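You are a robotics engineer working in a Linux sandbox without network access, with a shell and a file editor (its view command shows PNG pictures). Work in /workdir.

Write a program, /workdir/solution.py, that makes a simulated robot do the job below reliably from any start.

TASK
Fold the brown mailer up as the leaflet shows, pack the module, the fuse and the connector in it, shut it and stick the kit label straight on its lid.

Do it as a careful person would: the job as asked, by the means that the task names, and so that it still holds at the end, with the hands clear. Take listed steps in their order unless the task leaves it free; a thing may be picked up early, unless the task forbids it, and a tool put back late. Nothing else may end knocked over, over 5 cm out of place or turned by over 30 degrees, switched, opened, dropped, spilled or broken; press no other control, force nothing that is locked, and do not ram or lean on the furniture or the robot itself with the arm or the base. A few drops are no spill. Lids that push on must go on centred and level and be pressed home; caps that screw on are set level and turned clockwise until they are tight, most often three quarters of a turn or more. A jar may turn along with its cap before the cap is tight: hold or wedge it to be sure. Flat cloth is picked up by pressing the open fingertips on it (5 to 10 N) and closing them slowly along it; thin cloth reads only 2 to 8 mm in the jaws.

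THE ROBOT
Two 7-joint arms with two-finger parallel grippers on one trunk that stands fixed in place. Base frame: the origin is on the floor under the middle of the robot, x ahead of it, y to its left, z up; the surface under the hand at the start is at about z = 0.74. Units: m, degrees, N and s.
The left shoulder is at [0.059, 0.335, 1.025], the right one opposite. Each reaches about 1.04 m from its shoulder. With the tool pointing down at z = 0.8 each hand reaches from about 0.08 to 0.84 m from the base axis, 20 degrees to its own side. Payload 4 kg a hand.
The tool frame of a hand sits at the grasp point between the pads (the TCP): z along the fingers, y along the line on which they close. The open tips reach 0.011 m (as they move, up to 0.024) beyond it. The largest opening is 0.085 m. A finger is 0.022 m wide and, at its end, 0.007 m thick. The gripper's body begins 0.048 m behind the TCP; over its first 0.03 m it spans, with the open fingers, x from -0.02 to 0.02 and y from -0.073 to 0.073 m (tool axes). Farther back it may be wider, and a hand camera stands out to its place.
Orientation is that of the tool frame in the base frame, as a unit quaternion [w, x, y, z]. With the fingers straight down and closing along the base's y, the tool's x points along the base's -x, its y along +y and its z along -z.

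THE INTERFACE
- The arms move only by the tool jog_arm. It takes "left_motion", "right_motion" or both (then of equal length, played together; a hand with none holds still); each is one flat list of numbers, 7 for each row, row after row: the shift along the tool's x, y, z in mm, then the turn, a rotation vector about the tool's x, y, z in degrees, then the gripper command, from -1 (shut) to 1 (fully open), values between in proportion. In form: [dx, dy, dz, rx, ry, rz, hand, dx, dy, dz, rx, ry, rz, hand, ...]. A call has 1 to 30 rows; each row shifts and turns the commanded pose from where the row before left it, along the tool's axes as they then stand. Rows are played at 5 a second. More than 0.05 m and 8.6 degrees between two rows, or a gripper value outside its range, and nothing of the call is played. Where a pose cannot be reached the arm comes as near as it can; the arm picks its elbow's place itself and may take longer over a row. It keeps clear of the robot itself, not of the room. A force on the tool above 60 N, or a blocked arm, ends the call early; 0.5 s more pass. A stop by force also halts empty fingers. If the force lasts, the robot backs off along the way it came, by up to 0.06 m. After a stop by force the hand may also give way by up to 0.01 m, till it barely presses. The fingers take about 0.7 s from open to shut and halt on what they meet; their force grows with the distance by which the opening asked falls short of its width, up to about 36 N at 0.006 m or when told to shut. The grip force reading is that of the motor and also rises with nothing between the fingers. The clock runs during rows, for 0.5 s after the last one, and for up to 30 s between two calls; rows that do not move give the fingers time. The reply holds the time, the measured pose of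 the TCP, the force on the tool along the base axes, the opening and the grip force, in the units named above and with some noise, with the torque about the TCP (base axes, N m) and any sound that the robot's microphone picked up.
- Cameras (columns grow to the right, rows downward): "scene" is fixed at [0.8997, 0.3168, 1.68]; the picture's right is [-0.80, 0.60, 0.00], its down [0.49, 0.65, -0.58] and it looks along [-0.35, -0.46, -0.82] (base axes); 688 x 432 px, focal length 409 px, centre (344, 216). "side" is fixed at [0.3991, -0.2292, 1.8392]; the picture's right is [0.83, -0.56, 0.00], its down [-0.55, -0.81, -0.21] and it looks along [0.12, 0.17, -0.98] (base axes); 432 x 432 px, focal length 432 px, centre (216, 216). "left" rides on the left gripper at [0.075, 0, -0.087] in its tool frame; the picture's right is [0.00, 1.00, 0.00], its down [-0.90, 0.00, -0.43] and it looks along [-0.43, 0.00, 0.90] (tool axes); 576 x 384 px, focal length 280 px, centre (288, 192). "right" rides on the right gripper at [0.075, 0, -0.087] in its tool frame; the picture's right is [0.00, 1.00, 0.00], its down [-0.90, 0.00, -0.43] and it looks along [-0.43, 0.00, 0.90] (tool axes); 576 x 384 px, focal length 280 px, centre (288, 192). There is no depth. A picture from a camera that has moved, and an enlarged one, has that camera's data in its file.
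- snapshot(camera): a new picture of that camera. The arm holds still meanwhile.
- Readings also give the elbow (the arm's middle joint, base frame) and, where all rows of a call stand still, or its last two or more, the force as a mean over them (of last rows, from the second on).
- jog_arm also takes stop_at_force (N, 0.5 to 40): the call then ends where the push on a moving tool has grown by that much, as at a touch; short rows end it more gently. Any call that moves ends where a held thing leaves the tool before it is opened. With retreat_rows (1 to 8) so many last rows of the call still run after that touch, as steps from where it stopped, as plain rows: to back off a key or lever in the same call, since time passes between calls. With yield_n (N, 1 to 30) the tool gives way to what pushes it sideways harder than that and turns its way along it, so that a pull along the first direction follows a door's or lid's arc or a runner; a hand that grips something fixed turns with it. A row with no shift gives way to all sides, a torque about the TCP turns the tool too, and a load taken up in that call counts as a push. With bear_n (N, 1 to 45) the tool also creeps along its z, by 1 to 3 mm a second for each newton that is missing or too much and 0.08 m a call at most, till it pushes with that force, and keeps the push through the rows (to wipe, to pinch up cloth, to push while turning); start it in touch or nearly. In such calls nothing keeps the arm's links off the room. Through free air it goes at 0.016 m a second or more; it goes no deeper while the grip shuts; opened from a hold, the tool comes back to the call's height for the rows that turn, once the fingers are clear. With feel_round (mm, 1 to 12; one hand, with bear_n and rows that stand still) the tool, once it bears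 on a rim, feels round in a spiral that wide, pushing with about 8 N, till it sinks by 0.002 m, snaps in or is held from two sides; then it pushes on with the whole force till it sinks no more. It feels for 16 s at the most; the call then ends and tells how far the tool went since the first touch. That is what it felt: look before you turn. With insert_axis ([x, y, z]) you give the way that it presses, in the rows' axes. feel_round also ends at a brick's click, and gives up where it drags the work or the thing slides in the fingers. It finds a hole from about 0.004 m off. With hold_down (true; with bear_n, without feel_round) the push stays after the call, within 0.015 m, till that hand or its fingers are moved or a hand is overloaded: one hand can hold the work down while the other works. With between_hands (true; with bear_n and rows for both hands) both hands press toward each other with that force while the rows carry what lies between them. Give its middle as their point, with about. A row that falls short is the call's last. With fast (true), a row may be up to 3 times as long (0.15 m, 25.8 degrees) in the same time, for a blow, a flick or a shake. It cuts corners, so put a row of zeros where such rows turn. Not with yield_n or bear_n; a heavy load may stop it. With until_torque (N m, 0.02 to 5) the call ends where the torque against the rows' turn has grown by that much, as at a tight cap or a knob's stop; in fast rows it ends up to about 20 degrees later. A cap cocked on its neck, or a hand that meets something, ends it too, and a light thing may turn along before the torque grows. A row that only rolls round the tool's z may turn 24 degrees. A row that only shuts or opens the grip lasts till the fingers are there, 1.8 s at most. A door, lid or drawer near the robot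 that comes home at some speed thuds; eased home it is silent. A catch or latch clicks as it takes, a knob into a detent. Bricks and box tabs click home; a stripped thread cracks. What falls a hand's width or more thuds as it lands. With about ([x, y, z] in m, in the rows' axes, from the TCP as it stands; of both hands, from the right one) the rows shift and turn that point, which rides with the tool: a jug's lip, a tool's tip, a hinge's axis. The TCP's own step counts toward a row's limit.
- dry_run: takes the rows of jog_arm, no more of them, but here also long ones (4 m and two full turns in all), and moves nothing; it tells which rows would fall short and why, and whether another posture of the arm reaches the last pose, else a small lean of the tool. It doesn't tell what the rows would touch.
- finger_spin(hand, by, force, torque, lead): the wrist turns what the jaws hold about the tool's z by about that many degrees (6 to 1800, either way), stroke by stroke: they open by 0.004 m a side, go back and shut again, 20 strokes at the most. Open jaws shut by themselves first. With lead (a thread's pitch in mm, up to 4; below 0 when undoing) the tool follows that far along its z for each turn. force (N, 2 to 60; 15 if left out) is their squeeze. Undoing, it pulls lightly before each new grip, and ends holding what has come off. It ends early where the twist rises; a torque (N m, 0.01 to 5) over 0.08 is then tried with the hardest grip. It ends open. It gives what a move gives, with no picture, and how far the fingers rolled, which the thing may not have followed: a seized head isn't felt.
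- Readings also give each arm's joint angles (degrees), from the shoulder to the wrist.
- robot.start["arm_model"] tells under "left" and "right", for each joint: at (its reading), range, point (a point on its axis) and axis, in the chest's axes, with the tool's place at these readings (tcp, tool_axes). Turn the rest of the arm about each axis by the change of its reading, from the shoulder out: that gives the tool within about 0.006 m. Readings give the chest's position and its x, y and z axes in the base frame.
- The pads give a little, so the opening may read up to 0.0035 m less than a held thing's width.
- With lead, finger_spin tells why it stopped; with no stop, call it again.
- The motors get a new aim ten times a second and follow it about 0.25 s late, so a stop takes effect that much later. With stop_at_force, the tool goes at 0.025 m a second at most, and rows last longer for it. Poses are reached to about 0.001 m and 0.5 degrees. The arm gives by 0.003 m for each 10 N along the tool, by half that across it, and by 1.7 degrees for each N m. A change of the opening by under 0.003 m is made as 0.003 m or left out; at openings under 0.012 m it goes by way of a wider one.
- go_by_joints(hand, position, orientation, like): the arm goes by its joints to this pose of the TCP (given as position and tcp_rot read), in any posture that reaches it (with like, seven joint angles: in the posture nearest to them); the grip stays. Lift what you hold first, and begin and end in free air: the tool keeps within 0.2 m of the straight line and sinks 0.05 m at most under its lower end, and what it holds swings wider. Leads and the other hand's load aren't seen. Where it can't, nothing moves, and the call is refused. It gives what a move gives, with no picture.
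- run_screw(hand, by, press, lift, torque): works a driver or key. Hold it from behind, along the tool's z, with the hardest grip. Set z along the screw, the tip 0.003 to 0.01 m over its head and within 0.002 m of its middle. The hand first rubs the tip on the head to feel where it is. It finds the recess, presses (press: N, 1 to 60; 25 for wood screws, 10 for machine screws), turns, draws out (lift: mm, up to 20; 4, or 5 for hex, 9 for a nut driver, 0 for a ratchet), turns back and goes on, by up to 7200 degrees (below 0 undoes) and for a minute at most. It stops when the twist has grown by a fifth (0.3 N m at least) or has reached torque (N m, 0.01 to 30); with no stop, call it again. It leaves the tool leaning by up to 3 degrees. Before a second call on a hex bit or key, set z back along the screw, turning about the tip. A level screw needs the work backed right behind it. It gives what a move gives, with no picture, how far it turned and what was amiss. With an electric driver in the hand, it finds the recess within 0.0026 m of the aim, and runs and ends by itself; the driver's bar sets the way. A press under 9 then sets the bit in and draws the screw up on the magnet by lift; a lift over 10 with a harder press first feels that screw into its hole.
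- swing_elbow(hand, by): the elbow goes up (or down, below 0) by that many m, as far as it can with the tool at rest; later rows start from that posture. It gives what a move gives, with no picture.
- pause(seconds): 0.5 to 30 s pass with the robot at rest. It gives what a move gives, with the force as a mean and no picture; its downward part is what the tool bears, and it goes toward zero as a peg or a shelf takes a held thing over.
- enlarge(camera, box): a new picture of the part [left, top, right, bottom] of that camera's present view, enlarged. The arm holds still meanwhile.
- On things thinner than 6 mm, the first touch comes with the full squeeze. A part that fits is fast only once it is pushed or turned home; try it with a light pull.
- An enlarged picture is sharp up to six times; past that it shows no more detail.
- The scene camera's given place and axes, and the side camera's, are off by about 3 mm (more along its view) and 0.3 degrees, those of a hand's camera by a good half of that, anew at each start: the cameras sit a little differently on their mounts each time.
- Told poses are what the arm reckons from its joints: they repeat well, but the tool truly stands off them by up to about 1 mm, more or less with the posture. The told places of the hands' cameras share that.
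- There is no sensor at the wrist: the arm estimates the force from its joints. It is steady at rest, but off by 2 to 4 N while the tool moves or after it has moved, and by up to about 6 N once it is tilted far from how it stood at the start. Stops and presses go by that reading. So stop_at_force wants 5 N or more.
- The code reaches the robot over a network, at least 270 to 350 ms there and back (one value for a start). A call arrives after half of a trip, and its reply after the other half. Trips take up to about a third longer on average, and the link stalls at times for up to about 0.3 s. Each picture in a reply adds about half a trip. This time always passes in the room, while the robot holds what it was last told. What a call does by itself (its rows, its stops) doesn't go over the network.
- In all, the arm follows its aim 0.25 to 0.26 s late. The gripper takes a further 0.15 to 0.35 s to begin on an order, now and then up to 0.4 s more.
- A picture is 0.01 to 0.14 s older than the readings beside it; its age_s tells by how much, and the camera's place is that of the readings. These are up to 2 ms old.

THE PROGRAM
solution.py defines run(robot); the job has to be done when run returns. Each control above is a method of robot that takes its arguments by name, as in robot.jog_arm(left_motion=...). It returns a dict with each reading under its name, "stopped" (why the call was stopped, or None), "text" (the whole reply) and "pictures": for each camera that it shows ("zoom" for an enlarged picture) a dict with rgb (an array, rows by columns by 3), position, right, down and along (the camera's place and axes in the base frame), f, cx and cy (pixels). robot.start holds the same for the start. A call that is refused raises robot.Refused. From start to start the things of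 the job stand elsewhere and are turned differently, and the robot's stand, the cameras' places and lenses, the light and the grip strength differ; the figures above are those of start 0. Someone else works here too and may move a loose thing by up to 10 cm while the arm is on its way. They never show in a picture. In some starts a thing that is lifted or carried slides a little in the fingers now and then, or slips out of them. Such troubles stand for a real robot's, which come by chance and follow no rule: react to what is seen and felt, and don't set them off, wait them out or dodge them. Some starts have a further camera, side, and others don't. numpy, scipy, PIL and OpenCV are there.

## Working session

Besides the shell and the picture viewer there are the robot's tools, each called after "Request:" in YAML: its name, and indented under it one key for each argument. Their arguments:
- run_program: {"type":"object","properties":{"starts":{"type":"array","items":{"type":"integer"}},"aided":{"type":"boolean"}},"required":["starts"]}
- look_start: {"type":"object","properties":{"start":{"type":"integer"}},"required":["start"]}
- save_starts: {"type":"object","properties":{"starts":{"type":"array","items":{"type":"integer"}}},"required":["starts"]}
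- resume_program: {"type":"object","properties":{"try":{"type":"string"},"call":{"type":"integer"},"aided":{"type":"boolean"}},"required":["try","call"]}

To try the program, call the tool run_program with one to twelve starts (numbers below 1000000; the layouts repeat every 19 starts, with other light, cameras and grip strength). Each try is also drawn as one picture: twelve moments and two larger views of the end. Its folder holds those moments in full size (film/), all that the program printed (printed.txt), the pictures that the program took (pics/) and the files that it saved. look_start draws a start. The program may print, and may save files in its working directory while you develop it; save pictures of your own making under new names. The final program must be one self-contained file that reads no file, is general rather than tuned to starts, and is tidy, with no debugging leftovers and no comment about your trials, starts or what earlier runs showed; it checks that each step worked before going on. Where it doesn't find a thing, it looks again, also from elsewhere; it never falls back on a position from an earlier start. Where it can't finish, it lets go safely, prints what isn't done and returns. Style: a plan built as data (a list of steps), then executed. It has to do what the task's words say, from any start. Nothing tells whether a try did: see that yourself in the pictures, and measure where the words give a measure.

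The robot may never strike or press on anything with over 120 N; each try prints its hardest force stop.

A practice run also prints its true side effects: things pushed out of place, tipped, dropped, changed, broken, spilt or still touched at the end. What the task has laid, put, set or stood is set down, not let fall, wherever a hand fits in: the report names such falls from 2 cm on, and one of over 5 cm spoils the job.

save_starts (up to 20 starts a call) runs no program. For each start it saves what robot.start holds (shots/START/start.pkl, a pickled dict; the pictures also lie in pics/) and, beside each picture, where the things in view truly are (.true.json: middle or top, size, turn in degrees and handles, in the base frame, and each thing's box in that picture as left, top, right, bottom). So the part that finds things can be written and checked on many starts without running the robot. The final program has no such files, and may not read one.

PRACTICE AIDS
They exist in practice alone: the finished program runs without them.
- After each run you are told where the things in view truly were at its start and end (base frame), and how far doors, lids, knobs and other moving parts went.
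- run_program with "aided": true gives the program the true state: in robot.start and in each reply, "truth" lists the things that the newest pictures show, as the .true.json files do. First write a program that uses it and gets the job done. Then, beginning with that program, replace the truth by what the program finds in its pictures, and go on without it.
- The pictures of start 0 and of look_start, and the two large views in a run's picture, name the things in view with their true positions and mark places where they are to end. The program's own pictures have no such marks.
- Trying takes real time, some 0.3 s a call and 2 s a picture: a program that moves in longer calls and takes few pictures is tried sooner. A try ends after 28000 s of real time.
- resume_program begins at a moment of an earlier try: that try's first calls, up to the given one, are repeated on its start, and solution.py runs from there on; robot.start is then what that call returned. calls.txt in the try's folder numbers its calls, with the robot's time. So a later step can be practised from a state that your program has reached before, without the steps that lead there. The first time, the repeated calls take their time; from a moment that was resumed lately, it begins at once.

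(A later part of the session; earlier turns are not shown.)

```bash
cd /workdir && cat src/60_job.py
```

```text
# ---------------------------------------------------------------- the steps

BACK_UP = {"back": 88, "lid": -3, "flap": 0, ("back ear", 1): -20, ("back ear", -1): -20}
FRONT_UP = {"front": 90, ("front ear", 1): -25, ("front ear", -1): -25}


class Job:
    """The steps of the job. Each looks before it acts, and raises Trouble if it didn't work."""

    def __init__(self, robot):
        self.arms = Arms(robot)
        self.sight = Sight(self.arms)
        self.room = self.label = None
        self.side = 1      # which way round the blank is laid for its first two folds
        self.grasp = None  # the hand, swing and tilt with which the label is taken
        self.way_back = {}  # for a hand that carries something, the poses that put it back

    def recover(self, for_good):
        """Put back what is carried, let go of the mailer and get both hands up."""
        arms = self.arms
        keeps = None if for_good or self.grasp is None else self.grasp[0]
        for hand in sorted(HANDS, key=lambda hand: 1.2 < arms.gap(hand) < 7):
            if hand == keeps:
                with suppress(Trouble):
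                    arms.go(hand, arms.aim[hand].shift(Z * 60))
                continue
            if hand in self.way_back:
                with suppress(Trouble):
                    self.put_back(hand, *self.way_back.pop(hand))
            if arms.aim[hand].at[2] < arms.table + HIGH - 30:
                with suppress(Trouble):
                    arms.withdraw(hand, 50, max(30, arms.aim[hand].gap))
            with suppress(Trouble):
                self.rest(hand)

    def put_back(self, hand, over, *path):
        if norm(over.at[:2] - self.arms.aim[hand].at[:2]) > 30:
            self.arms.travel({hand: self.arms.above(hand, over).grip(over.gap)})
        self.arms.go(hand, over, *path)

    # ---- looking

    def rest(self, *hands):
        self.arms.travel({hand: self.arms.resting(hand) for hand in hands})

    def view(self, hand, target, camera=X, distance=HIGH):
        self.arms.travel({hand: self.arms.viewpoint(hand, target, camera, distance)})
        return self.sight.snap(hand)

    def look(self, hands, expected=None, at=(0, 0, 0)):
        """Look at the mailer with these hands, each from its own side, and fit it anew."""
        middle = self.sight.frame().to_base(at)
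        self.arms.travel({hand: self.arms.viewpoint(hand, middle + Y * 170 * OUTWARD[hand])
                          for hand in hands})
        self.sight.update([self.sight.snap(hand) for hand in hands], expected)

    def survey(self):
        """Find the mailer, the parts and the label, true the cameras and map the table."""
        arms, sight, views = self.arms, self.sight, []
        for x, tilt in ((400, 0), (560, 25)):
            arms.travel({hand: Pose(np.array([x, 240 * OUTWARD[hand], arms.table + 390]),
                                    lean(-X, tilt, X), OPEN) for hand in HANDS})
            views += [sight.snap(hand) for hand in HANDS]
        sight.state = sight.search(sight.state, views)
        for hand in HANDS:
            for camera in (Y, -Y):
                self.rest(OTHER[hand])
                views.append(self.view(hand, sight.frame().to_base(Y * 45), camera, 320))
        sight.update(views)
        sight.state = sight.refine(sight.state, views, {**sight.PLACE, **sight.MOUNTS}, [2, 2, 1])
        if sight.misfit(sight.state, views) > 0.01:
            raise Trouble("the pictures of the mailer don't agree")
        sight.find_edge(views)
        self.label = sight.spot_label(views)
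        for x, y in ((620, 300), (350, 380), (500, 150)):
            for hand in HANDS:
                if len(sight.parts) < len(PARTS) or self.label is None:
                    self.rest(OTHER[hand])
                    views.append(self.view(hand, np.array([x, y * OUTWARD[hand], arms.table])))
                    sight.parts, self.label = sight.find_parts(views), sight.spot_label(views)
        missing = [name for name in PARTS if name not in sight.parts] + ["label"] * (not self.label)
        if missing:
            raise Trouble("not found: " + ", ".join(missing))
        self.room = Room(arms, sight, views, self.label)

    # ---- making room and moving the mailer

    def cage(self, start, turn):
        """For each hand the notch and the camera's side that suit this turn of the blank."""
        middle, end = (Frame(start.origin, start.yaw + turn * k) for k in (0.5, 1))
        corner = max(([145, 68], [145, -68], [-145, 68], [-145, -68]),
                     key=lambda corner: (middle.axes[:2, :2] @ corner)[1])
        return {hand: min(((np.sign(corner) * OUTWARD[hand], camera) for camera in (1, -1)),
                          key=lambda notch: max(abs(self.arms.roll(hand, in_notch(frame, *notch)))
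                                                for frame in (start, middle, end)))
                for hand in HANDS}

    def plan_laying(self, side):
        start = self.sight.frame()
        turn = wrap(90 + 90 * side - start.yaw)
        grips = [(hand, in_notch(OWN, *notch)) for hand, notch in self.cage(start, turn).items()]
        cost, frames, taken = self.room.plan_slide(start, turn, {}, grips, wall_stances(side))
        return cost + abs(turn) / 60 + max(0, abs(turn) - 135), frames, taken

    def plan_turning(self, start):
        side = self.side
        grips = [(side_hand(-side), on_front(Frame([0, 0, 0], 0, side)))]
        return self.room.plan_slide(start, wrap(90 - start.yaw), {**BACK_UP, **FRONT_UP}, grips,
                                    tray_stances())

    def clear_way(self):
        """Put aside the parts that lie where the mailer or the hands will need to be."""
        self.rest(*HANDS)
        plans = {side: self.plan_laying(side) for side in (1, -1)}
        self.side = min(plans, key=lambda side: plans[side][0])
        _, frames, taken = plans[self.side]
        self.put_aside(np.vstack([taken, self.plan_turning(frames[-1])[2]]))

    def put_aside(self, taken):
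        """Move the parts that lie among these points."""
        names = [name for name in PARTS if self.room.crowds(taken, self.sight.parts[name].origin)]
        for name in names:
            self.park(name, taken, *self.pick(name))

    def park(self, name, taken, hand, tilt):
        spot = Frame(self.room.parking(name, taken, hand), self.sight.parts[name].yaw)
        self.set_down(hand, name, on_part(spot, tilt).shift(Z), 40)
        self.sight.parts[name] = spot

    def lay_sideways(self):
        """Turn the flat blank between both hands until its lid points to one side."""
        arms = self.arms
        self.look(HANDS)
        _, frames, taken = self.plan_laying(self.side)
        self.put_aside(taken)
        notches = self.cage(frames[0], wrap(frames[-1].yaw - frames[0].yaw))

        def caged(frame, play):
            return {hand: in_notch(frame, *notch, play) for hand, notch in notches.items()}

        arms.travel({hand: arms.above(hand, pose, 230) for hand, pose in caged(frames[0], 6).items()})
        self.glance(*HANDS)
        start = self.sight.frame()
        if norm(start.origin - frames[0].origin) > 8:
            raise Trouble("the blank has been moved")
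        arms.move({hand: [pose.shift(Z * 12).slow(2)] for hand, pose in caged(start, 6).items()})
        for hand in HANDS:
            arms.trim(hand)
        arms.move({hand: [caged(start, 6)[hand].slow(3), caged(start, 2.5)[hand].slow(3)]
                   + [caged(frame, 2.5)[hand].slow(2) for frame in frames[1:]] for hand in HANDS})
        arms.move({hand: [pose.shift(Z * 3).slow(3), pose.shift(Z * 40)]
                   for hand, pose in caged(frames[-1], 6).items()})
        self.check_moved(frames[-1], HANDS)

    def check_moved(self, goal, hands):
        self.sight.state.update(x=goal.origin[0], y=goal.origin[1], yaw=goal.yaw)
        self.look(hands)
        frame = self.sight.frame()
        if norm(frame.origin - goal.origin) > 20 or abs(wrap(frame.yaw - goal.yaw)) > 8:
            raise Trouble("the mailer didn't follow the hands")

    def turn_to_robot(self):
        """Lead the mailer round by its front wall until the lid is towards the robot."""
        hand = side_hand(-self.side)
        self.look(HANDS)
        _, frames, taken = self.plan_turning(self.sight.frame())
        self.put_aside(taken)
        self.hold_front(hand, self.side, 0)
        if norm(self.sight.frame().origin - frames[0].origin) > 8:
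            raise Trouble("the mailer has been moved")
        grip = on_front(Frame(Z * 0.5, 0, self.side))
        self.arms.go(hand, *[carried(grip, frame) for frame in frames])
        self.let_go(hand)
        self.check_moved(frames[-1], HANDS)

    # ---- holding

    def glance(self, *hands):
        """Fit the mailer anew from where the hands are, in case it has been moved."""
        self.sight.update([self.sight.snap(hand) for hand in hands])

    def hover(self, hand, pose_on):
        """Go over a pose that depends on the mailer's place, and see that place from there."""
        for _ in range(3):
            pose = pose_on()
            self.arms.travel({hand: self.arms.above(hand, pose).grip(OPEN)})
            self.glance(hand)
            if norm(pose_on().at - pose.at) < 15:
                return pose_on()
        raise Trouble("the mailer doesn't stay put")

    def let_go(self, hand):
        self.arms.withdraw(hand, 50, max(30, self.arms.aim[hand].gap))
        self.arms.travel({hand: self.arms.above(hand, self.arms.aim[hand])})

    def bear(self, hand, pose, force):
        """From just over a pose, go down on what is there and keep pushing on it."""
        self.arms.go(hand, pose.shift(Z * 2).slow(2), pose.shift(-Z * 10).slow(4))
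        self.arms.press(hand, force)

    def hold_floor(self, hand, stance, force):
        self.rest(OTHER[hand])
        pose = self.hover(hand, lambda: on_floor(self.sight.frame(self.side), *stance))
        self.arms.approach(hand, pose.shift(Z * 200), pose.shift(Z * 14))
        self.bear(hand, pose, force)

    def hold_front(self, hand, side, down=10):
        """Pinch the front wall far from the given end, set it upright and push it down."""
        arms = self.arms
        self.rest(OTHER[hand])
        pose = self.hover(hand, lambda: on_front(self.sight.frame(side),
                                                 self.sight.state["front"], 34))
        arms.approach(hand, pose.shift(Z * 50))
        shut = on_front(self.sight.frame(side), self.sight.state["front"])
        arms.go(hand, pose.slow(3), pose, shut.slow(6))
        if not 1.2 < arms.gap(hand) < 6:
            raise Trouble("the fingers missed the front wall")
        grip = on_front(self.sight.frame(side))
        arms.go(hand, grip.slow(3), grip.shift(-Z * down).slow(3))
        self.sight.state["front"] = 90
        return grip

    # ---- folding

    def require(self, what, key, low, high):
        if not low <= self.sight.state[key] <= high:
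            raise Trouble(f"{what} stands at {self.sight.state[key]:.0f} degrees")

    def overfold(self, hand, pose_at, start, top, back):
        """Bend a crease well past square and keep it there, since card springs back."""
        self.arms.go(hand, *[pose_at(angle) for angle in through([start, top], 6)])
        self.arms.settle(hand, pose_at(top))
        self.arms.wait(6)
        self.arms.go(hand, *[pose_at(angle) for angle in steps(top, back, 8)])

    def lift_edge(self, hand, fork, angles, pushes):
        """Raise a flat edge by the pad's friction until it stays high enough to get under."""
        arms = self.arms
        beside = fork.beside(6, 0, 7)
        arms.approach(hand, fork.beside(8, 200, 7), fork.beside(8, 10, 7))
        arms.go(hand, beside.shift(-Z * 4).slow(4), beside.shift(-Z * 4))
        fork.frame = fork.frame.shifted(Z * (arms.measured(hand).at - beside.at)[2])
        arms.go(hand, fork.beside(5, -1, 7).slow(2), fork.beside(-pushes[0], -1, 7).slow(4))
        shares = np.linspace(0, 1, 15)
        arms.go(hand, *[fork.rubbing(np.multiply(angles, share), push) for share, push in
                        zip(shares, np.interp(shares, np.linspace(0, 1, len(pushes)), pushes))])
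        arms.wait(3)
        arms.go(hand, *[fork.rubbing(np.multiply(angles, share), push)
                        for share, push in ((0.8, 0.7 * pushes[-1]), (0.6, 0), (0.45, -6))],
                fork.beside(8, 4.5, 38))

    def raise_back(self):
        arms, sight = self.arms, self.sight
        hand, holder = flat_hands(self.side)
        self.hold_floor(holder, (0, -32, -Y, 50, -X), 40)
        self.look([hand], at=(0, 60, 0))
        if sight.state.get("back", 0) < 30:
            fork = Fork(sight.frame(self.side), BACK, 0)
            self.lift_edge(hand, fork, (5, 28, 9), [4, 4])
            keys = [(0, 10, 0, 22, 38), (8, 20, 2, 22, 45), (30, 27, 2, 22, 20), (50, 27, 2, 22, 5),
                    (104, 27, 2, 22, 0)]
            arms.go(hand, fork.under(*keys[0]).slow(3), *fork.sweep(*keys))
            arms.wait(3)
            arms.go(hand, *fork.sweep(keys[-1], (55, 10, 2, 22, 0)))
            self.look([hand], {"back": 58}, (0, 120, 0))
            self.require("the back wall", "back", 30, 110)
        frame = sight.frame(self.side)

        def pushing(angle):
            axes = lean(Y, np.interp(angle, [90, 130], [45, 32]), Y)
            return behind(frame, "back", {"back": angle}, 42, 0, axes)

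        start, outward = min(50, sight.state["back"] - 5), frame.axes @ Y
        arms.approach(hand, pushing(start).shift(outward * 150 + Z * 150),
                      pushing(start).shift(outward * 100), pushing(start).shift(outward * 10))
        self.overfold(hand, pushing, start, 154, 80)
        arms.go(hand, pushing(80).shift(outward * 60), pushing(80).shift(outward * 120 + Z * 100))
        arms.withdraw(holder, 50)
        sight.state.update(BACK_UP)
        sight.loose = ["back"]
        self.look(HANDS, {"back": 88})
        self.require("the back wall", "back", 80, 100)

    def raise_front(self):
        arms, sight = self.arms, self.sight
        holder, hand = flat_hands(self.side)
        self.hold_floor(holder, (60, 13, X, 20, -Y), 50)
        self.look([hand], at=(0, -60, 0))
        frame = sight.frame(self.side)
        fork, wall = Fork(frame, FRONT, -28), sight.state.get("front", 0)
        if wall < 15:
            self.lift_edge(hand, Fork(frame, FRONT, 25), [42], [14, 14, 12, 7])
            arms.go(hand, fork.beside(8, 4.5, 38))
        else:
            arms.approach(hand, fork.beside(8, 200, 7), fork.beside(8, 4.5, 38))
        keys = [(15, 12, 38), (45, 12, 20), (90, 12, 5), (110, 12, 15), (137, 12, 35)]
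        arms.go(hand, fork.under(*keys[0]).slow(3), *fork.sweep(*keys))
        self.overfold(hand, lambda angle: fork.under(angle, 12, 35), 137, 152, 137)
        arms.go(hand, *fork.sweep(keys[4], keys[3], (75, 12, 10)))
        arms.withdraw(holder, 50)
        sight.state.update(FRONT_UP)
        self.look(HANDS, {"front": 90})
        self.require("the front wall", "front", 78, 100)

    def fold_ears(self, side):
        arms, sight, hand = self.arms, self.sight, side_hand(side)
        self.hold_front(OTHER[hand], side)
        self.look([hand])
        frame = sight.frame(side)
        for name, across, swing in (("back ear", 76.5, -20), ("front ear", -76.5, 0)):
            def pushing(angle, off=0):
                axes = rotation(Z * swing) @ lean(X, 45, -Y)
                return behind(frame, name, {**sight.angles(side), name: angle}, 42, across, axes, off)

            start, outward = pushing(-30, 10), frame.axes @ X
            arms.approach(hand, start.shift(outward * 30 + Z * 200), start.shift(outward * 25 + Z * 10))
            arms.go(hand, start)
            self.overfold(hand, pushing, -30, 155, 80)
            arms.go(hand, pushing(80).shift(outward * 50 + Z * 15))
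        self.look([hand], {("back ear", side): 90, ("front ear", side): 90})
        self.let_go(OTHER[hand])
        for name in ("back ear", "front ear"):
            self.require(f"the {name}", (name, side), 65, 125)

    def right_back(self, hand, side):
        """Push the back wall upright by the flap, so that its ears stand no higher than the rim."""
        frame, angles = self.sight.frame(side), self.sight.angles()
        if angles["back"] + 0.7 * angles["lid"] > 84.5:
            return

        def pushing(angle, off=0):
            return behind(frame, "flap", {**angles, "back": angle}, 30, 45, lean(X, 35, X), off)

        start, end = pushing(angles["back"], 35), 97 - angles["lid"]
        self.arms.approach(hand, start.shift(Z * 50), start)
        self.arms.go(hand, *[pushing(angle) for angle in through([angles["back"], end], 4)])
        self.arms.wait(4)
        self.arms.go(hand, pushing(88).slow(4), pushing(88, 25), pushing(88, 25).back(50))
        self.look([hand], {"back": 89})

    def raise_side(self, side):
        """Tip the tray to get under a side wall, stand it up and bend its two upper creases."""
        arms, sight, hand = self.arms, self.sight, side_hand(side)
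        holder = OTHER[hand]
        grip = self.hold_front(holder, side)
        self.look([hand])
        self.right_back(hand, side)
        fork = Fork(sight.frame(side), SIDE, -6)
        keys = [(5, 3, 3, 22, 45), (25, 7, 7, 27, 40), (45, 4, 4, 30, 30), (75, 4, 4, 33, 15),
                (88, 6, 6, 33, 12), (90, 45, 10, 33, 12), (90, 80, 12, 33, 12), (90, 100, 12, 33, 12)]
        arms.approach(hand, fork.beside(15, 200, 45), fork.beside(15, 70, 45))
        arms.go(holder, grip.slow(2), grip.shift(Z * 32).slow(4))
        arms.go(hand, fork.beside(12, 5, 45), fork.under(*keys[0]).slow(4))
        arms.go(holder, grip.slow(4), grip.shift(-Z * 10).slow(2))
        arms.go(hand, *fork.sweep(*keys))
        arms.wait(4)
        arms.go(hand, *fork.sweep(keys[-1], (85, 55, 5, 33, 12), (45, 45, 0, 30, 15)))
        sight.state["strip", side] = 51
        self.look([hand], {("outer", side): 52, ("inner", side): 12})
        self.let_go(holder)
        self.require("the side wall", ("outer", side), 35, 95)
        self.require("the inner wall", ("inner", side), -15, 60)

    def roll_side(self, side):
        """Roll a side wall in over the ears until its tabs click into the floor."""
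        arms, sight, hand = self.arms, self.sight, side_hand(side)
        self.hold_front(OTHER[hand], side)
        self.look([hand], {key: sight.state[key] for key in (("outer", side), ("inner", side))})
        self.right_back(hand, side)
        frame, clicks = sight.frame(side), arms.clicks
        now = [sight.state[name, side] for name in SIDE]
        arms.approach(hand, astride(frame, *now, 30, 40, 60, 50).shift(Z * 60),
                      astride(frame, *now, 30, 40, 60, 50), astride(frame, *now, 30, 40, 60, 8))
        arms.go(hand, *[astride(frame, angle, 58, 15, 30, 40, 60) for angle in steps(45, 90, 5)])
        keys = [(90, 58, 15, 30, 40), (90, 90, 20, 32, 30), (90, 95, 45, 44, 12), (90, 92, 62, 48, 3),
                (90, 85, 80, 47, 0)]
        arms.go(hand, *[astride(frame, *key).slow(2) for key in through(keys, 9)])

        def on_wall(height, gap, x=87.4, y=-6):
            return frame.tip(np.array([x, y, height]), lean(X, 0, -Y)).grip(gap)

        arms.go(hand, on_wall(13, 6).slow(6), on_wall(6, 6).slow(4))
        for _ in range(4):
            arms.go(hand, on_wall(7, 26).slow(4), *[on_wall(z, 0) for z in (7, 8, 9, 10, 11, 12, 12)])
            if arms.gap(hand) < 11:
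                break
        else:
            raise Trouble("the inner wall doesn't close up to the outer one")
        arms.go(hand, on_wall(0, 0).slow(6), on_wall(8, 0).slow(2), on_wall(8, 30).slow(5),
                on_wall(90, 30), on_wall(90, 0).slow(5))
        for y in (-6, -30, 22):
            arms.go(hand, *[on_wall(z, 0, 85.5, y).slow(rows) for z, rows in ((66, 1), (48, 8), (66, 3))])
            if arms.clicks >= clicks + 2:
                break
        sight.state.update({(name, side): 90 for name in SIDE + ("front ear", "back ear")})
        self.look([hand], {("outer", side): 90, ("inner", side): 90})
        self.let_go(OTHER[hand])
        self.require("the side wall", ("outer", side), 82, 98)
        sight.state.update({"back": 89, ("outer", side): 90, ("inner", side): 90})
        sight.loose = ["lid"]
```

```bash
cd /workdir && cat src/70_pack.py src/80_plan.py src/90_run.py src/95_dev.py
```

```text
    # ---- the parts

    def seek(self, name):
        """Look for a part where it last was, then all over the table."""
        last = self.sight.parts[name].origin
        for x, y in [last[:2], (450, 330), (620, 200), (400, 60), (450, -150)]:
            hand = "left" if y > -120 else "right"
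            self.rest(OTHER[hand])
            found = self.sight.find_parts([self.view(hand, np.array([x, y, last[2]]))])
            self.sight.parts.update(found)
            if name in found:
                return
        raise Trouble(f"the {name} isn't to be seen")

    def pick(self, name):
        """Take a part by its long sides; gives the hand, and how far it had to lean."""
        arms, sight = self.arms, self.sight
        width = PARTS[name][1]
        for _ in range(4):
            known = sight.parts[name]
            hand = "left" if known.origin[1] > -120 else "right"
            away = heading(known.origin - arms.shoulder[hand])
            part = Frame(known.origin, away + wrap(known.yaw - away, 180))
            self.rest(OTHER[hand])
            hover = arms.viewpoint(hand, part.origin, part.axes @ X, 150)
            arms.approach(hand, hover)
            seen = sight.find_parts([sight.snap(hand)]).get(name)
            if seen is None:
                self.seek(name)
                continue
            sight.parts[name] = seen
            if norm(seen.origin - known.origin) < 25:
                break
        else:
            raise Trouble(f"the {name} doesn't stay put")
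        part = sight.parts[name] = Frame(seen.origin, part.yaw + wrap(seen.yaw - part.yaw, 180))
        tilt = max(sorted(range(-35, 36, 5), key=abs),
                   key=lambda tilt: min(4, arms.slack(hand, *on_part(part, tilt)[:2])))
        shut, loose = (on_part(part, tilt, width).grip(gap) for gap in (0, width + 18))
        arms.go(hand, loose.shift(Z * 40).slow(4))
        arms.trim(hand)
        arms.go(hand, loose.slow(4), shut.slow(6))
        self.way_back[hand] = [shut.shift(Z * 110), shut.shift(Z * 15), shut.shift(Z).slow(3),
                               loose.slow(5)]
        arms.go(hand, shut.shift(Z * 15).slow(3), shut.shift(Z * 35).slow(2))
        self.check_held(hand, name)
        return hand, tilt

    def check_held(self, hand, name):
        if not min(PARTS[name][1:]) - 8 < self.arms.gap(hand) < PARTS[name][1] + 6:
            del self.way_back[hand]
            raise Trouble(f"the {name} isn't in the fingers")

    def set_down(self, hand, name, pose, height, via=None):
        """Carry a part to a pose, no higher than need be, and let it go there."""
        arms = self.arms
        width = arms.gap(hand)
        pose = pose.shift(pose.axes[:, 2] * (tip_reach(0) - tip_reach(width)))
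        over = pose.shift(Z * height)
        mailer = KDTree(self.sight.frame().to_base(skin(self.sight.state)))
        first = over if via is None else over.shift(via)
        points = np.vstack([hull(step) - Z * 12 for step in arms.route(hand, first)])
        if mailer.query(points)[0].min() < 25 or self.room.clearance(points).min() < 10:
            arms.travel({hand: arms.above(hand, first)})
        else:
            arms.travel({hand: first})
        arms.go(hand, first, over)
        arms.trim(hand)
        self.check_held(hand, name)
        arms.go(hand, pose.shift(Z * 14), pose.slow(4))
        self.check_held(hand, name)
        del self.way_back[hand]
        arms.go(hand, pose.grip(width + 9).slow(5), over.grip(width + 9))

    def pack(self, name, x):
        """Set a part crosswise on the floor, the hand leaning clear of the walls and the lid."""
        length, width, _ = PARTS[name]
        if name in self.packed("left"):
            return
        hand, tilt = self.pick(name)
        if tilt:  # only an upright hand fits into the tray
            taken = self.sight.frame().to_base(taken_up(self.sight.state, tray_stances()))
            self.park(name, taken, hand, tilt)
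            hand, tilt = self.pick(name)
        if tilt:
            raise Trouble(f"the {name} can't be taken from straight above")
        frame, tilt = self.sight.frame(), 14 * np.sign(x)
        axes = rotation(X * 5) @ lean(-X, tilt, -Y)
        z = CARD + 1 + GRASP + width / 2 * abs(sin(tilt)) + length / 2 * sin(5)
        via = frame.axes @ [190 * OUTWARD[hand] - x, -40, 0]
        self.set_down(hand, name, frame.tip(np.array([x, 2, z]), axes), 75, via)
        self.arms.go(hand, self.arms.aim[hand].shift(frame.axes @ [0, -25, 60]))
        if name not in self.packed(hand):
            raise Trouble(f"the {name} isn't in the tray")

    def packed(self, hand):
        view = self.view(hand, self.sight.frame().to_base(-Y * 60))
        self.sight.update([view])
        frame = self.sight.frame()
        return [name for name, part in self.sight.find_parts([view]).items()
                if (abs(frame.from_base(part.origin)[:2]) < [70, 30]).all()]

    # ---- the lid

    def fold_wing(self, side):
        arms, sight, hand = self.arms, self.sight, side_hand(side)
        holder = OTHER[hand]
        self.rest(hand)
        grip = self.pinch_flap(holder, -side, -10, 0)
        arms.go(holder, grip.shift(-Z * 8).slow(3))
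        frame, angles = sight.frame(side), sight.angles(side)

        def pushing(angle, off=0):
            return behind(frame, "wing", {**angles, "wing": angle}, 39, 180.5, lean(X, 55, -Y), off)

        start, outward = pushing(0, 12), frame.axes @ X
        arms.approach(hand, start.shift(outward * 70 + Z * 100), start.shift(outward * 50 + Z * 10))
        arms.go(hand, start)
        self.overfold(hand, pushing, 0, 152, 80)
        arms.go(hand, pushing(80).shift(outward * 70 + Z * 10))
        self.let_go(holder)
        self.look(HANDS, {("wing", side): 92})
        self.require("the lid's wing", ("wing", side), 75, 120)

    def pinch_flap(self, hand, side, out, slant):
        arms, sight = self.arms, self.sight
        self.look([hand])
        frame, angles = sight.frame(side), sight.angles()
        wide, shut = (on_flap(frame, angles, out, slant, gap) for gap in (40, 0))
        arms.travel({hand: arms.above(hand, wide, HIGH + 20)})
        arms.go(hand, wide.back(75 - out).slow(2))
        arms.trim(hand)
        arms.go(hand, wide, wide, shut.slow(6))
        if not 1.2 < arms.gap(hand) < 7:
            raise Trouble("the fingers missed the flap")
        return shut

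    def hold_rim(self, side):
        """Bear on the top of a side wall, out of the lid's way."""
        hand = side_hand(side)
        self.look([hand])
        frame = self.sight.frame(side)
        pose = frame.tip(np.array([93.5, 0, 62]), lean(X, 30, X), OPEN)
        self.arms.approach(hand, pose.shift(frame.axes @ [60, 0, 170]),
                           pose.shift(frame.axes @ [8, 0, 22]))
        self.bear(hand, pose, 25)

    def fold_flap(self):
        arms, sight = self.arms, self.sight
        self.rest("left")
        self.hold_rim(-1)
        self.pinch_flap("left", 1, 14, 35)
        frame, now = sight.frame(), sight.angles()

        def bending(lid, flap, gap=0):
            return on_flap(frame, {"back": 89, "lid": lid, "flap": flap}, 14, 35, gap)

        keys = [(now["lid"] + now["back"] - 89, now["flap"]), (-6, 20), (-12, 45), (-15, 72)]
        arms.go("left", *[bending(*key) for key in through(keys, 5)])
        arms.wait(5)
        loose = bending(-5, 44, 24)
        arms.go("left", *[bending(*key) for key in steps((-15, 72), (-5, 44), 5)], loose.slow(5),
                loose.back(60))
        self.look(["left"], {"flap": 39})
        self.let_go("right")
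        self.require("the flap", "flap", 25, 75)

    def shut_lid(self):
        """Draw the lid over by its flap, lead the flap in behind the front wall, press it home."""
        arms, sight = self.arms, self.sight
        self.rest("left")
        self.hold_rim(-1)
        self.look(["left"])
        frame, now = sight.frame(), sight.angles()
        hooks = [(now["lid"] + now["back"] - 90, now["flap"], 47, 0), (12, 52, 46, 0), (24, 66, 44, 0),
                 (30, 82, 42, 0), (36, 98, 40, 0), (44, 112, 38, 10)]
        spans = [(44, 112, 38, 45), (56, 114, 33, 36), (64, 114, 29, 33), (72, 109, 26, 33)]
        pushes = [(72, 28, 36), (73, 20, 56), (80, 10, 66), (90, 3, 66)]
        arms.approach("left", hooking(frame, *hooks[0]).shift(Z * 50), hooking(frame, *hooks[0], 8))
        arms.go("left", *[hooking(frame, *key) for key in through(hooks, 4)],
                *[spanning(frame, *key) for key in through(spans, 2.5)[1:]],
                *[on_lid(frame, *key) for key in through(pushes, 2.5)[1:]])
        home = on_lid(frame, *pushes[-1])
        arms.go("left", home.shift(-Z * 5).slow(4))
        arms.wait(6)
        arms.go("left", home.shift(Z * 10).slow(4))
        self.let_go("right")
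        sight.state["flap"] = 90
        self.look(HANDS, {"lid": 90})
        self.require("the lid", "lid", 84, 97)

    # ---- the label

    def label_grasp(self):
        """The hand, and the swing and tilt with which it best gets at a free corner."""
        arms, options = self.arms, []
        mailer = KDTree(self.sight.frame().to_base(skin(self.sight.state)))
        for hand in HANDS:
            frame = Frame(self.label.origin, self.label.yaw, 1 if hand == "right" else -1)
            for swing in (0, -15, -30, -45):
                for tilt in (75, 70, 65):
                    poses = [at_corner(frame, swing, tilt, 24, back) for back in (0, 50)]
                    points = np.vstack([hull(pose)[8:] for pose in poses])
                    spare = [min(arms.slack(hand, pose.at, pose.axes) for pose in poses),
                             self.room.clearance(points[points[:, 2] > arms.table + 80]).min() / 3,
                             mailer.query(points)[0].min() / 3 - 10]
                    options.append((min(*spare, 8) + swing / 15 + tilt / 4, hand, swing, tilt))
        return max(options)[1:]

    def take_label(self):
        """Pinch the label at a corner that stands out from the feeder, and peel it off."""
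        arms, sight = self.arms, self.sight
        hand = "right" if self.label.origin[1] < 0 else "left"
        self.rest(OTHER[hand])
        for distance in (HIGH - FEEDER, 150):
            view = self.view(hand, self.label.to_base(Y * 25), X, distance)
            guess = sight.spot_label([view]) or self.label
            self.label = nudged(guess, *sight.fit_label(view, guess))
        self.rest(hand)
        hand, swing, tilt = self.label_grasp()
        frame = Frame(self.label.origin, self.label.yaw, -OUTWARD[hand])
        shut, loose = at_corner(frame, swing, tilt), at_corner(frame, swing, tilt, 24)
        arms.approach(hand, at_corner(frame, swing, 35, 24, 80).shift(Z * 120),
                      at_corner(frame, swing, 55, 24, 80).shift(Z * 30),
                      at_corner(frame, swing, tilt, 24, 50))
        arms.go(hand, loose.slow(4), shut.slow(6))
        self.way_back[hand] = [shut.shift(Z * 120), shut.slow(8), loose.slow(5)]
        arms.go(hand, *[shut.shift(frame.axes @ [0, -back, up]).slow(4)
                        for back, up in ((2, 5), (5, 15), (10, 60), (10, 120))])
        self.grasp = hand, swing

    def label_place(self, side):
        mailer = self.sight.frame()
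        return Frame(mailer.to_base([0, 1.6, 59]), mailer.yaw + 180, side)

    def lay_label(self):
        """Bring the label over the lid, see how it hangs, pin it down and slide the fingers out."""
        arms, sight = self.arms, self.sight
        if self.grasp is None:
            self.take_label()
        hand, swing = self.grasp
        pin = OTHER[hand]
        self.look([pin])
        place = frame = self.label_place(-OUTWARD[hand])

        def laying(back, height, gap=0):
            return at_corner(frame, swing, 65, gap, back, -Z).shift(Z * height)

        arms.go(hand, laying(0, 140), laying(0, 90))
        arms.trim(hand)
        view = self.view(pin, place.to_base(-X * 110), distance=HIGH - 59)
        sight.update([view])
        if norm(self.label_place(1).origin - place.origin) > 3:
            raise Trouble("the mailer has been moved")
        try:
            frame = nudged(place, *-sight.fit_label(view, place.shifted(Z * 90), True))
        except Trouble:
            self.grasp = None
            raise
        arms.approach(pin, dabbing(place, -22, 0).shift(Z * 110))
        arms.go(hand, laying(-8, 40).slow(4), laying(-4, 25).slow(3), laying(-1, 11).slow(3))
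        arms.go(pin, dabbing(place, -22, 0).shift(Z * 15), dabbing(place, -22, 0).shift(-Z * 6).slow(4))
        self.way_back.clear()
        arms.go(hand, laying(-1, 11, 14).slow(5), laying(13, 11, 14).slow(4), laying(38, 11, 14).slow(4),
                laying(80, 60, 14))
        self.grasp = None
        arms.withdraw(pin, 50)
        self.rest(*HANDS)

    def press_label(self):
        """Press the label down all over, and see that it lies straight."""
        place = self.label_place(1)
        self.arms.approach("left", dabbing(place, -36, 22).shift(Z * 30))
        self.arms.go("left", *[dabbing(place, x, y).shift(Z * z).slow(2) for x in (-36, -12, 12, 36)
                               for y in (22, 0, -22) for z in (8, -5, -5, 8)])
        view = self.view("left", place.origin, distance=190)
        self.rest("left")
        self.sight.update([view])
        x, y, yaw = self.sight.fit_label(view, self.label_place(1))
        if max(abs(x), abs(y)) > 15 or abs(yaw) > 5:
            raise Trouble("the label isn't straight on the lid")

# ---------------------------------------------------------------- the plan

PLAN = [
    ("find the mailer, the parts and the label", Job.survey),
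    ("make room to work", Job.clear_way),
    ("lay the blank sideways", Job.lay_sideways),
    ("raise the back wall", Job.raise_back),
    ("raise the front wall", Job.raise_front),
    ("turn the lid towards the robot", Job.turn_to_robot),
    ("fold in the first two ears", Job.fold_ears, 1),
    ("fold in the other two ears", Job.fold_ears, -1),
    ("raise the first side wall", Job.raise_side, -1),
    ("raise the other side wall", Job.raise_side, 1),
    ("roll in the first side wall", Job.roll_side, 1),
    ("roll in the other side wall", Job.roll_side, -1),
    ("pack the module", Job.pack, "module", 0),
    ("pack the fuse", Job.pack, "fuse", -53),
    ("pack the connector", Job.pack, "connector", 53),
    ("fold the lid's first wing", Job.fold_wing, 1),
    ("fold the lid's other wing", Job.fold_wing, -1),
    ("fold the flap", Job.fold_flap),
    ("shut the lid", Job.shut_lid),
    ("lay the label on the lid", Job.lay_label),
    ("press the label down", Job.press_label),
]
TRIES = 4


def carry_out(job, text, step, *arguments):
    """Try a step a few times, getting the hands clear after each failure."""
    for attempt in range(1, TRIES + 1):
        try:
            step(job, *arguments)
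            return True
        except Trouble as trouble:
            print(f"Trying to {text}: {trouble}.")
            job.recover(for_good=attempt == TRIES)
    return False


def run(robot):
    job = Job(robot)
    for done, step in enumerate(PLAN):
        if not carry_out(job, *step):
            print("Not done: " + "; ".join(text for text, *_ in PLAN[done:]) + ".")
            return
    print("The mailer is folded, packed, shut and labelled.")


TR=lambda *a,**k:None
import pickle, time, traceback, os, glob
class Spy:
    def __init__(s,r):
        s.r=r; s.Refused=r.Refused; s.n=0; s.T={}; s.f=open('log.txt','w'); s.start=r.start; s.t=0; s.note(r.start); s.fresh={}
    def note(s,r):
        s.fresh={t['name']:t for t in r.get('truth',[]) or []}; s.T.update(s.fresh); s.t=r.get('time_s',s.t)
    def log(s,*a): print(*a,file=s.f,flush=True)
    def __getattr__(s,k):
        def f(**kw):
            r=getattr(s.r,k)(**kw); s.n+=1
            if k in('snapshot','enlarge'): s.note(r)
            else:
                s.t=r.get('time_s',s.t)
                if r.get('stopped'): s.log(f'  #{s.n} STOP',r['stopped'][:110])
                if 'left_elbow' in r:
                    L={}
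                    for h in HANDS:
                        q=Rotation.from_quat(np.roll(r[h+'_tcp_rot'],-1)).as_matrix(); p=1000*np.array(r[h+'_position']); w=p-308*q[:,2]; e=1000*np.array(r[h+'_elbow'])
                        L[h]=np.vstack([np.linspace(e,w,12),np.linspace(w,p-110*q[:,2],8)])
                        d=norm(np.maximum(0,np.c_[L[h][:,0]-90,abs(L[h][:,1])-150,L[h][:,2]-1150])).min()
                        if d<90: s.log(f'  #{s.n} NEAR trunk',h,round(d),e.round().tolist(),w.round().tolist())
                    d=norm(L['left'][:,None]-L['right'][None]).min()
                    if d<135: s.log(f'  #{s.n} NEAR arms',round(d))
                if r.get('heard'): s.log(f'  #{s.n} heard',r['heard'])
                if k=='swing_elbow': s.log(f'  #{s.n} swing',kw['hand'],np.round(100*np.array(r[kw['hand']+'_elbow'])).astype(int).tolist())
                for key in r:
                    if 'out of reach' in key: s.log(f'  #{s.n}',key[:11],r[key],'elbows',r['left_elbow'],r['right_elbow'],'at',r['left_position'],r['right_position'])
            return r
        return f
def short(k): return k[0].upper() if k in('back','lid','front') else 'T' if k=='flap' else ''.join(w[0] for w in k[0].split())+'+-'[k[1]<0]
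def truth_of(T,k):
    n={'back':'back wall','front':'front wall','lid':'lid','flap':'tuck flap'}.get(k) or ('right ' if k[1]>0 else 'left ')+{'outer':'outer wall','strip':'wall top','inner':'inner wall','wing':'lid wing'}.get(k[0],k[0])
    return T.get('brown mailer '+n,{}).get('now')
def run(robot):
    spy=Spy(robot); first=0
    if 'arm_model' not in robot.start or robot.start.get('time_s',0)>1 or RESUME:
        st=pickle.load(open('/workdir/shots/0/start.pkl','rb')); spy.start={**st,**robot.pause(seconds=0.5)}
    job=Job(spy); arms=job.arms
    if RESUME:
        d=pickle.load(open('/workdir/runs/'+RESUME,'rb')); first=d['i']; spy.n=d['n']+1
        job.sight.state,job.sight.loose=d['state'],d['loose']; job.sight.parts={k:Frame(*v) for k,v in d['parts'].items()}
        job.label=Frame(*d['label']); job.side=d['side']; arms.aim={h:Pose(*p) for h,p in d['aim'].items()}; job.__dict__.update(d['more'])
        job.room=Room.__new__(Room); job.room.__dict__.update(arms=arms,sight=job.sight,points=level_grid(740),distance=d['distance'].astype(float)); job.sight.edge=d['edge']
    def save(i):
        if job.room is None: return
        S=job.sight; pickle.dump(dict(i=i,n=spy.n,state=S.state,loose=S.loose,parts={k:(v.origin,v.yaw) for k,v in S.parts.items()},label=(job.label.origin,job.label.yaw),side=job.side,aim={h:tuple(p) for h,p in arms.aim.items()},edge=job.sight.edge,distance=job.room.distance.astype(np.int16),more={k:v for k,v in job.__dict__.items() if k not in('arms','sight','room','label','side')}),open(f'state{i}.pkl','wb'))
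    upd=Sight.update; pend={}
    snap0=Sight.snap
    def snap(self,h):
        v=snap0(self,h); pend.update(spy.fresh); return v
    def update(self,views,expected=None):
        before=dict(self.state); loose=list(self.loose); t=time.time()
        try: upd(self,views,expected)
        finally:
            s=self.state; m=pend.get('brown mailer'); f=lambda v:'?' if v is None else f'{v:.0f}'
            pickle.dump((before,loose,expected,s,dict(pend)),open(f'fit{spy.n}.pkl','wb'))
            e='' if not m else f"err {s['x']-1000*m['centre'][0]:.1f} {s['y']-1000*m['centre'][1]:.1f} {wrap(s['yaw']-m['yaw']):.1f}"+(f" TILT {m['tilt']}" if m['tilt'] else '')
            spy.log(f"  #{spy.n} {''.join(v.hand[0] for v in views)} ({s['x']:.0f},{s['y']:.0f},{s['yaw']:.0f}) {e} mis {1000*self.misfit(s,views):.0f}",*[f"{short(k)}{f(s.get(k))}/{f(truth_of(pend,k))}" for k in sorted({*self.loose,*(expected or {})},key=str)]); pend.clear()
    Sight.update=update; Sight.snap=snap
    fl0=Sight.fit_label
    def fl(self,*a):
        c=fl0(self,*a); spy.log(f'  #{spy.n} label fit',np.round(c,1).tolist()); return c
    Sight.fit_label=fl
    pk0=Job.pick
    def pk(self,name):
        r=pk0(self,name); spy.log(f'  #{spy.n} picked',name,r,self.sight.parts[name].origin[:2].round().tolist(),round(self.arms.gap(r[0]),1)); return r
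    Job.pick=pk
    def lg(tag,h): spy.log(f'  #{spy.n} {tag} {h} lag',np.round(arms.lag(h),1).tolist(),'F',np.round(arms.read(h,'force')).tolist(),'gap',round(arms.gap(h),1))
    job.lg=lg; job.log=spy.log
    def tr(tag,*keys,cam=None):
        T={}
        for c in (cam or ('scene',)):
            r=spy.snapshot(camera=c); T.update(spy.fresh)
        m=T.get('brown mailer'); f=lambda v:'?' if v is None else f'{v:.0f}'
        spy.log(f'  #{spy.n} {tag}',*[f'{short(k)}{f(truth_of(T,k))}' for k in keys],m and (np.round(1000*np.array(m['centre'][:2])).tolist(),round(m['yaw']),m['tilt']),*[f"{h[0]}F{np.round(job.sight.frame().axes.T@arms.read(h,'force')).astype(int).tolist()}e{np.round(job.sight.frame().axes.T@arms.lag(h)).astype(int).tolist()}g{arms.gap(h):.1f}".replace(' ','') for h in HANDS])
    global TR; TR=tr
    if 'EXP' in globals(): return EXP(job)
    for i,(text,action,*args) in enumerate(PLAN):
        if i<first or i>LAST: continue
        job.__dict__.pop('lg'); job.__dict__.pop('log'); save(i); job.lg=lg; job.log=spy.log
        spy.log(f'== {i} {text} #{spy.n} t={spy.t:.0f}',*[np.round(100*arms.read(h,'elbow')).astype(int).tolist() for h in HANDS])
        for attempt in range(TRIES):
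            try: action(job,*args); break
            except Trouble as e:
                spy.log(f'  #{spy.n} TROUBLE',e,[f.name for f in traceback.extract_tb(e.__traceback__)][1:]); print(i,'trouble:',e)
                if attempt==TRIES-1: return
                job.recover(False)
        if i==0: spy.log('  parts',{k:v.origin[:2].round().tolist() for k,v in job.sight.parts.items()},'edge',job.sight.edge)
    job.__dict__.pop('lg'); job.__dict__.pop('log'); save(LAST+1); spy.log(f'== end #{spy.n} t={spy.t:.0f}')
```

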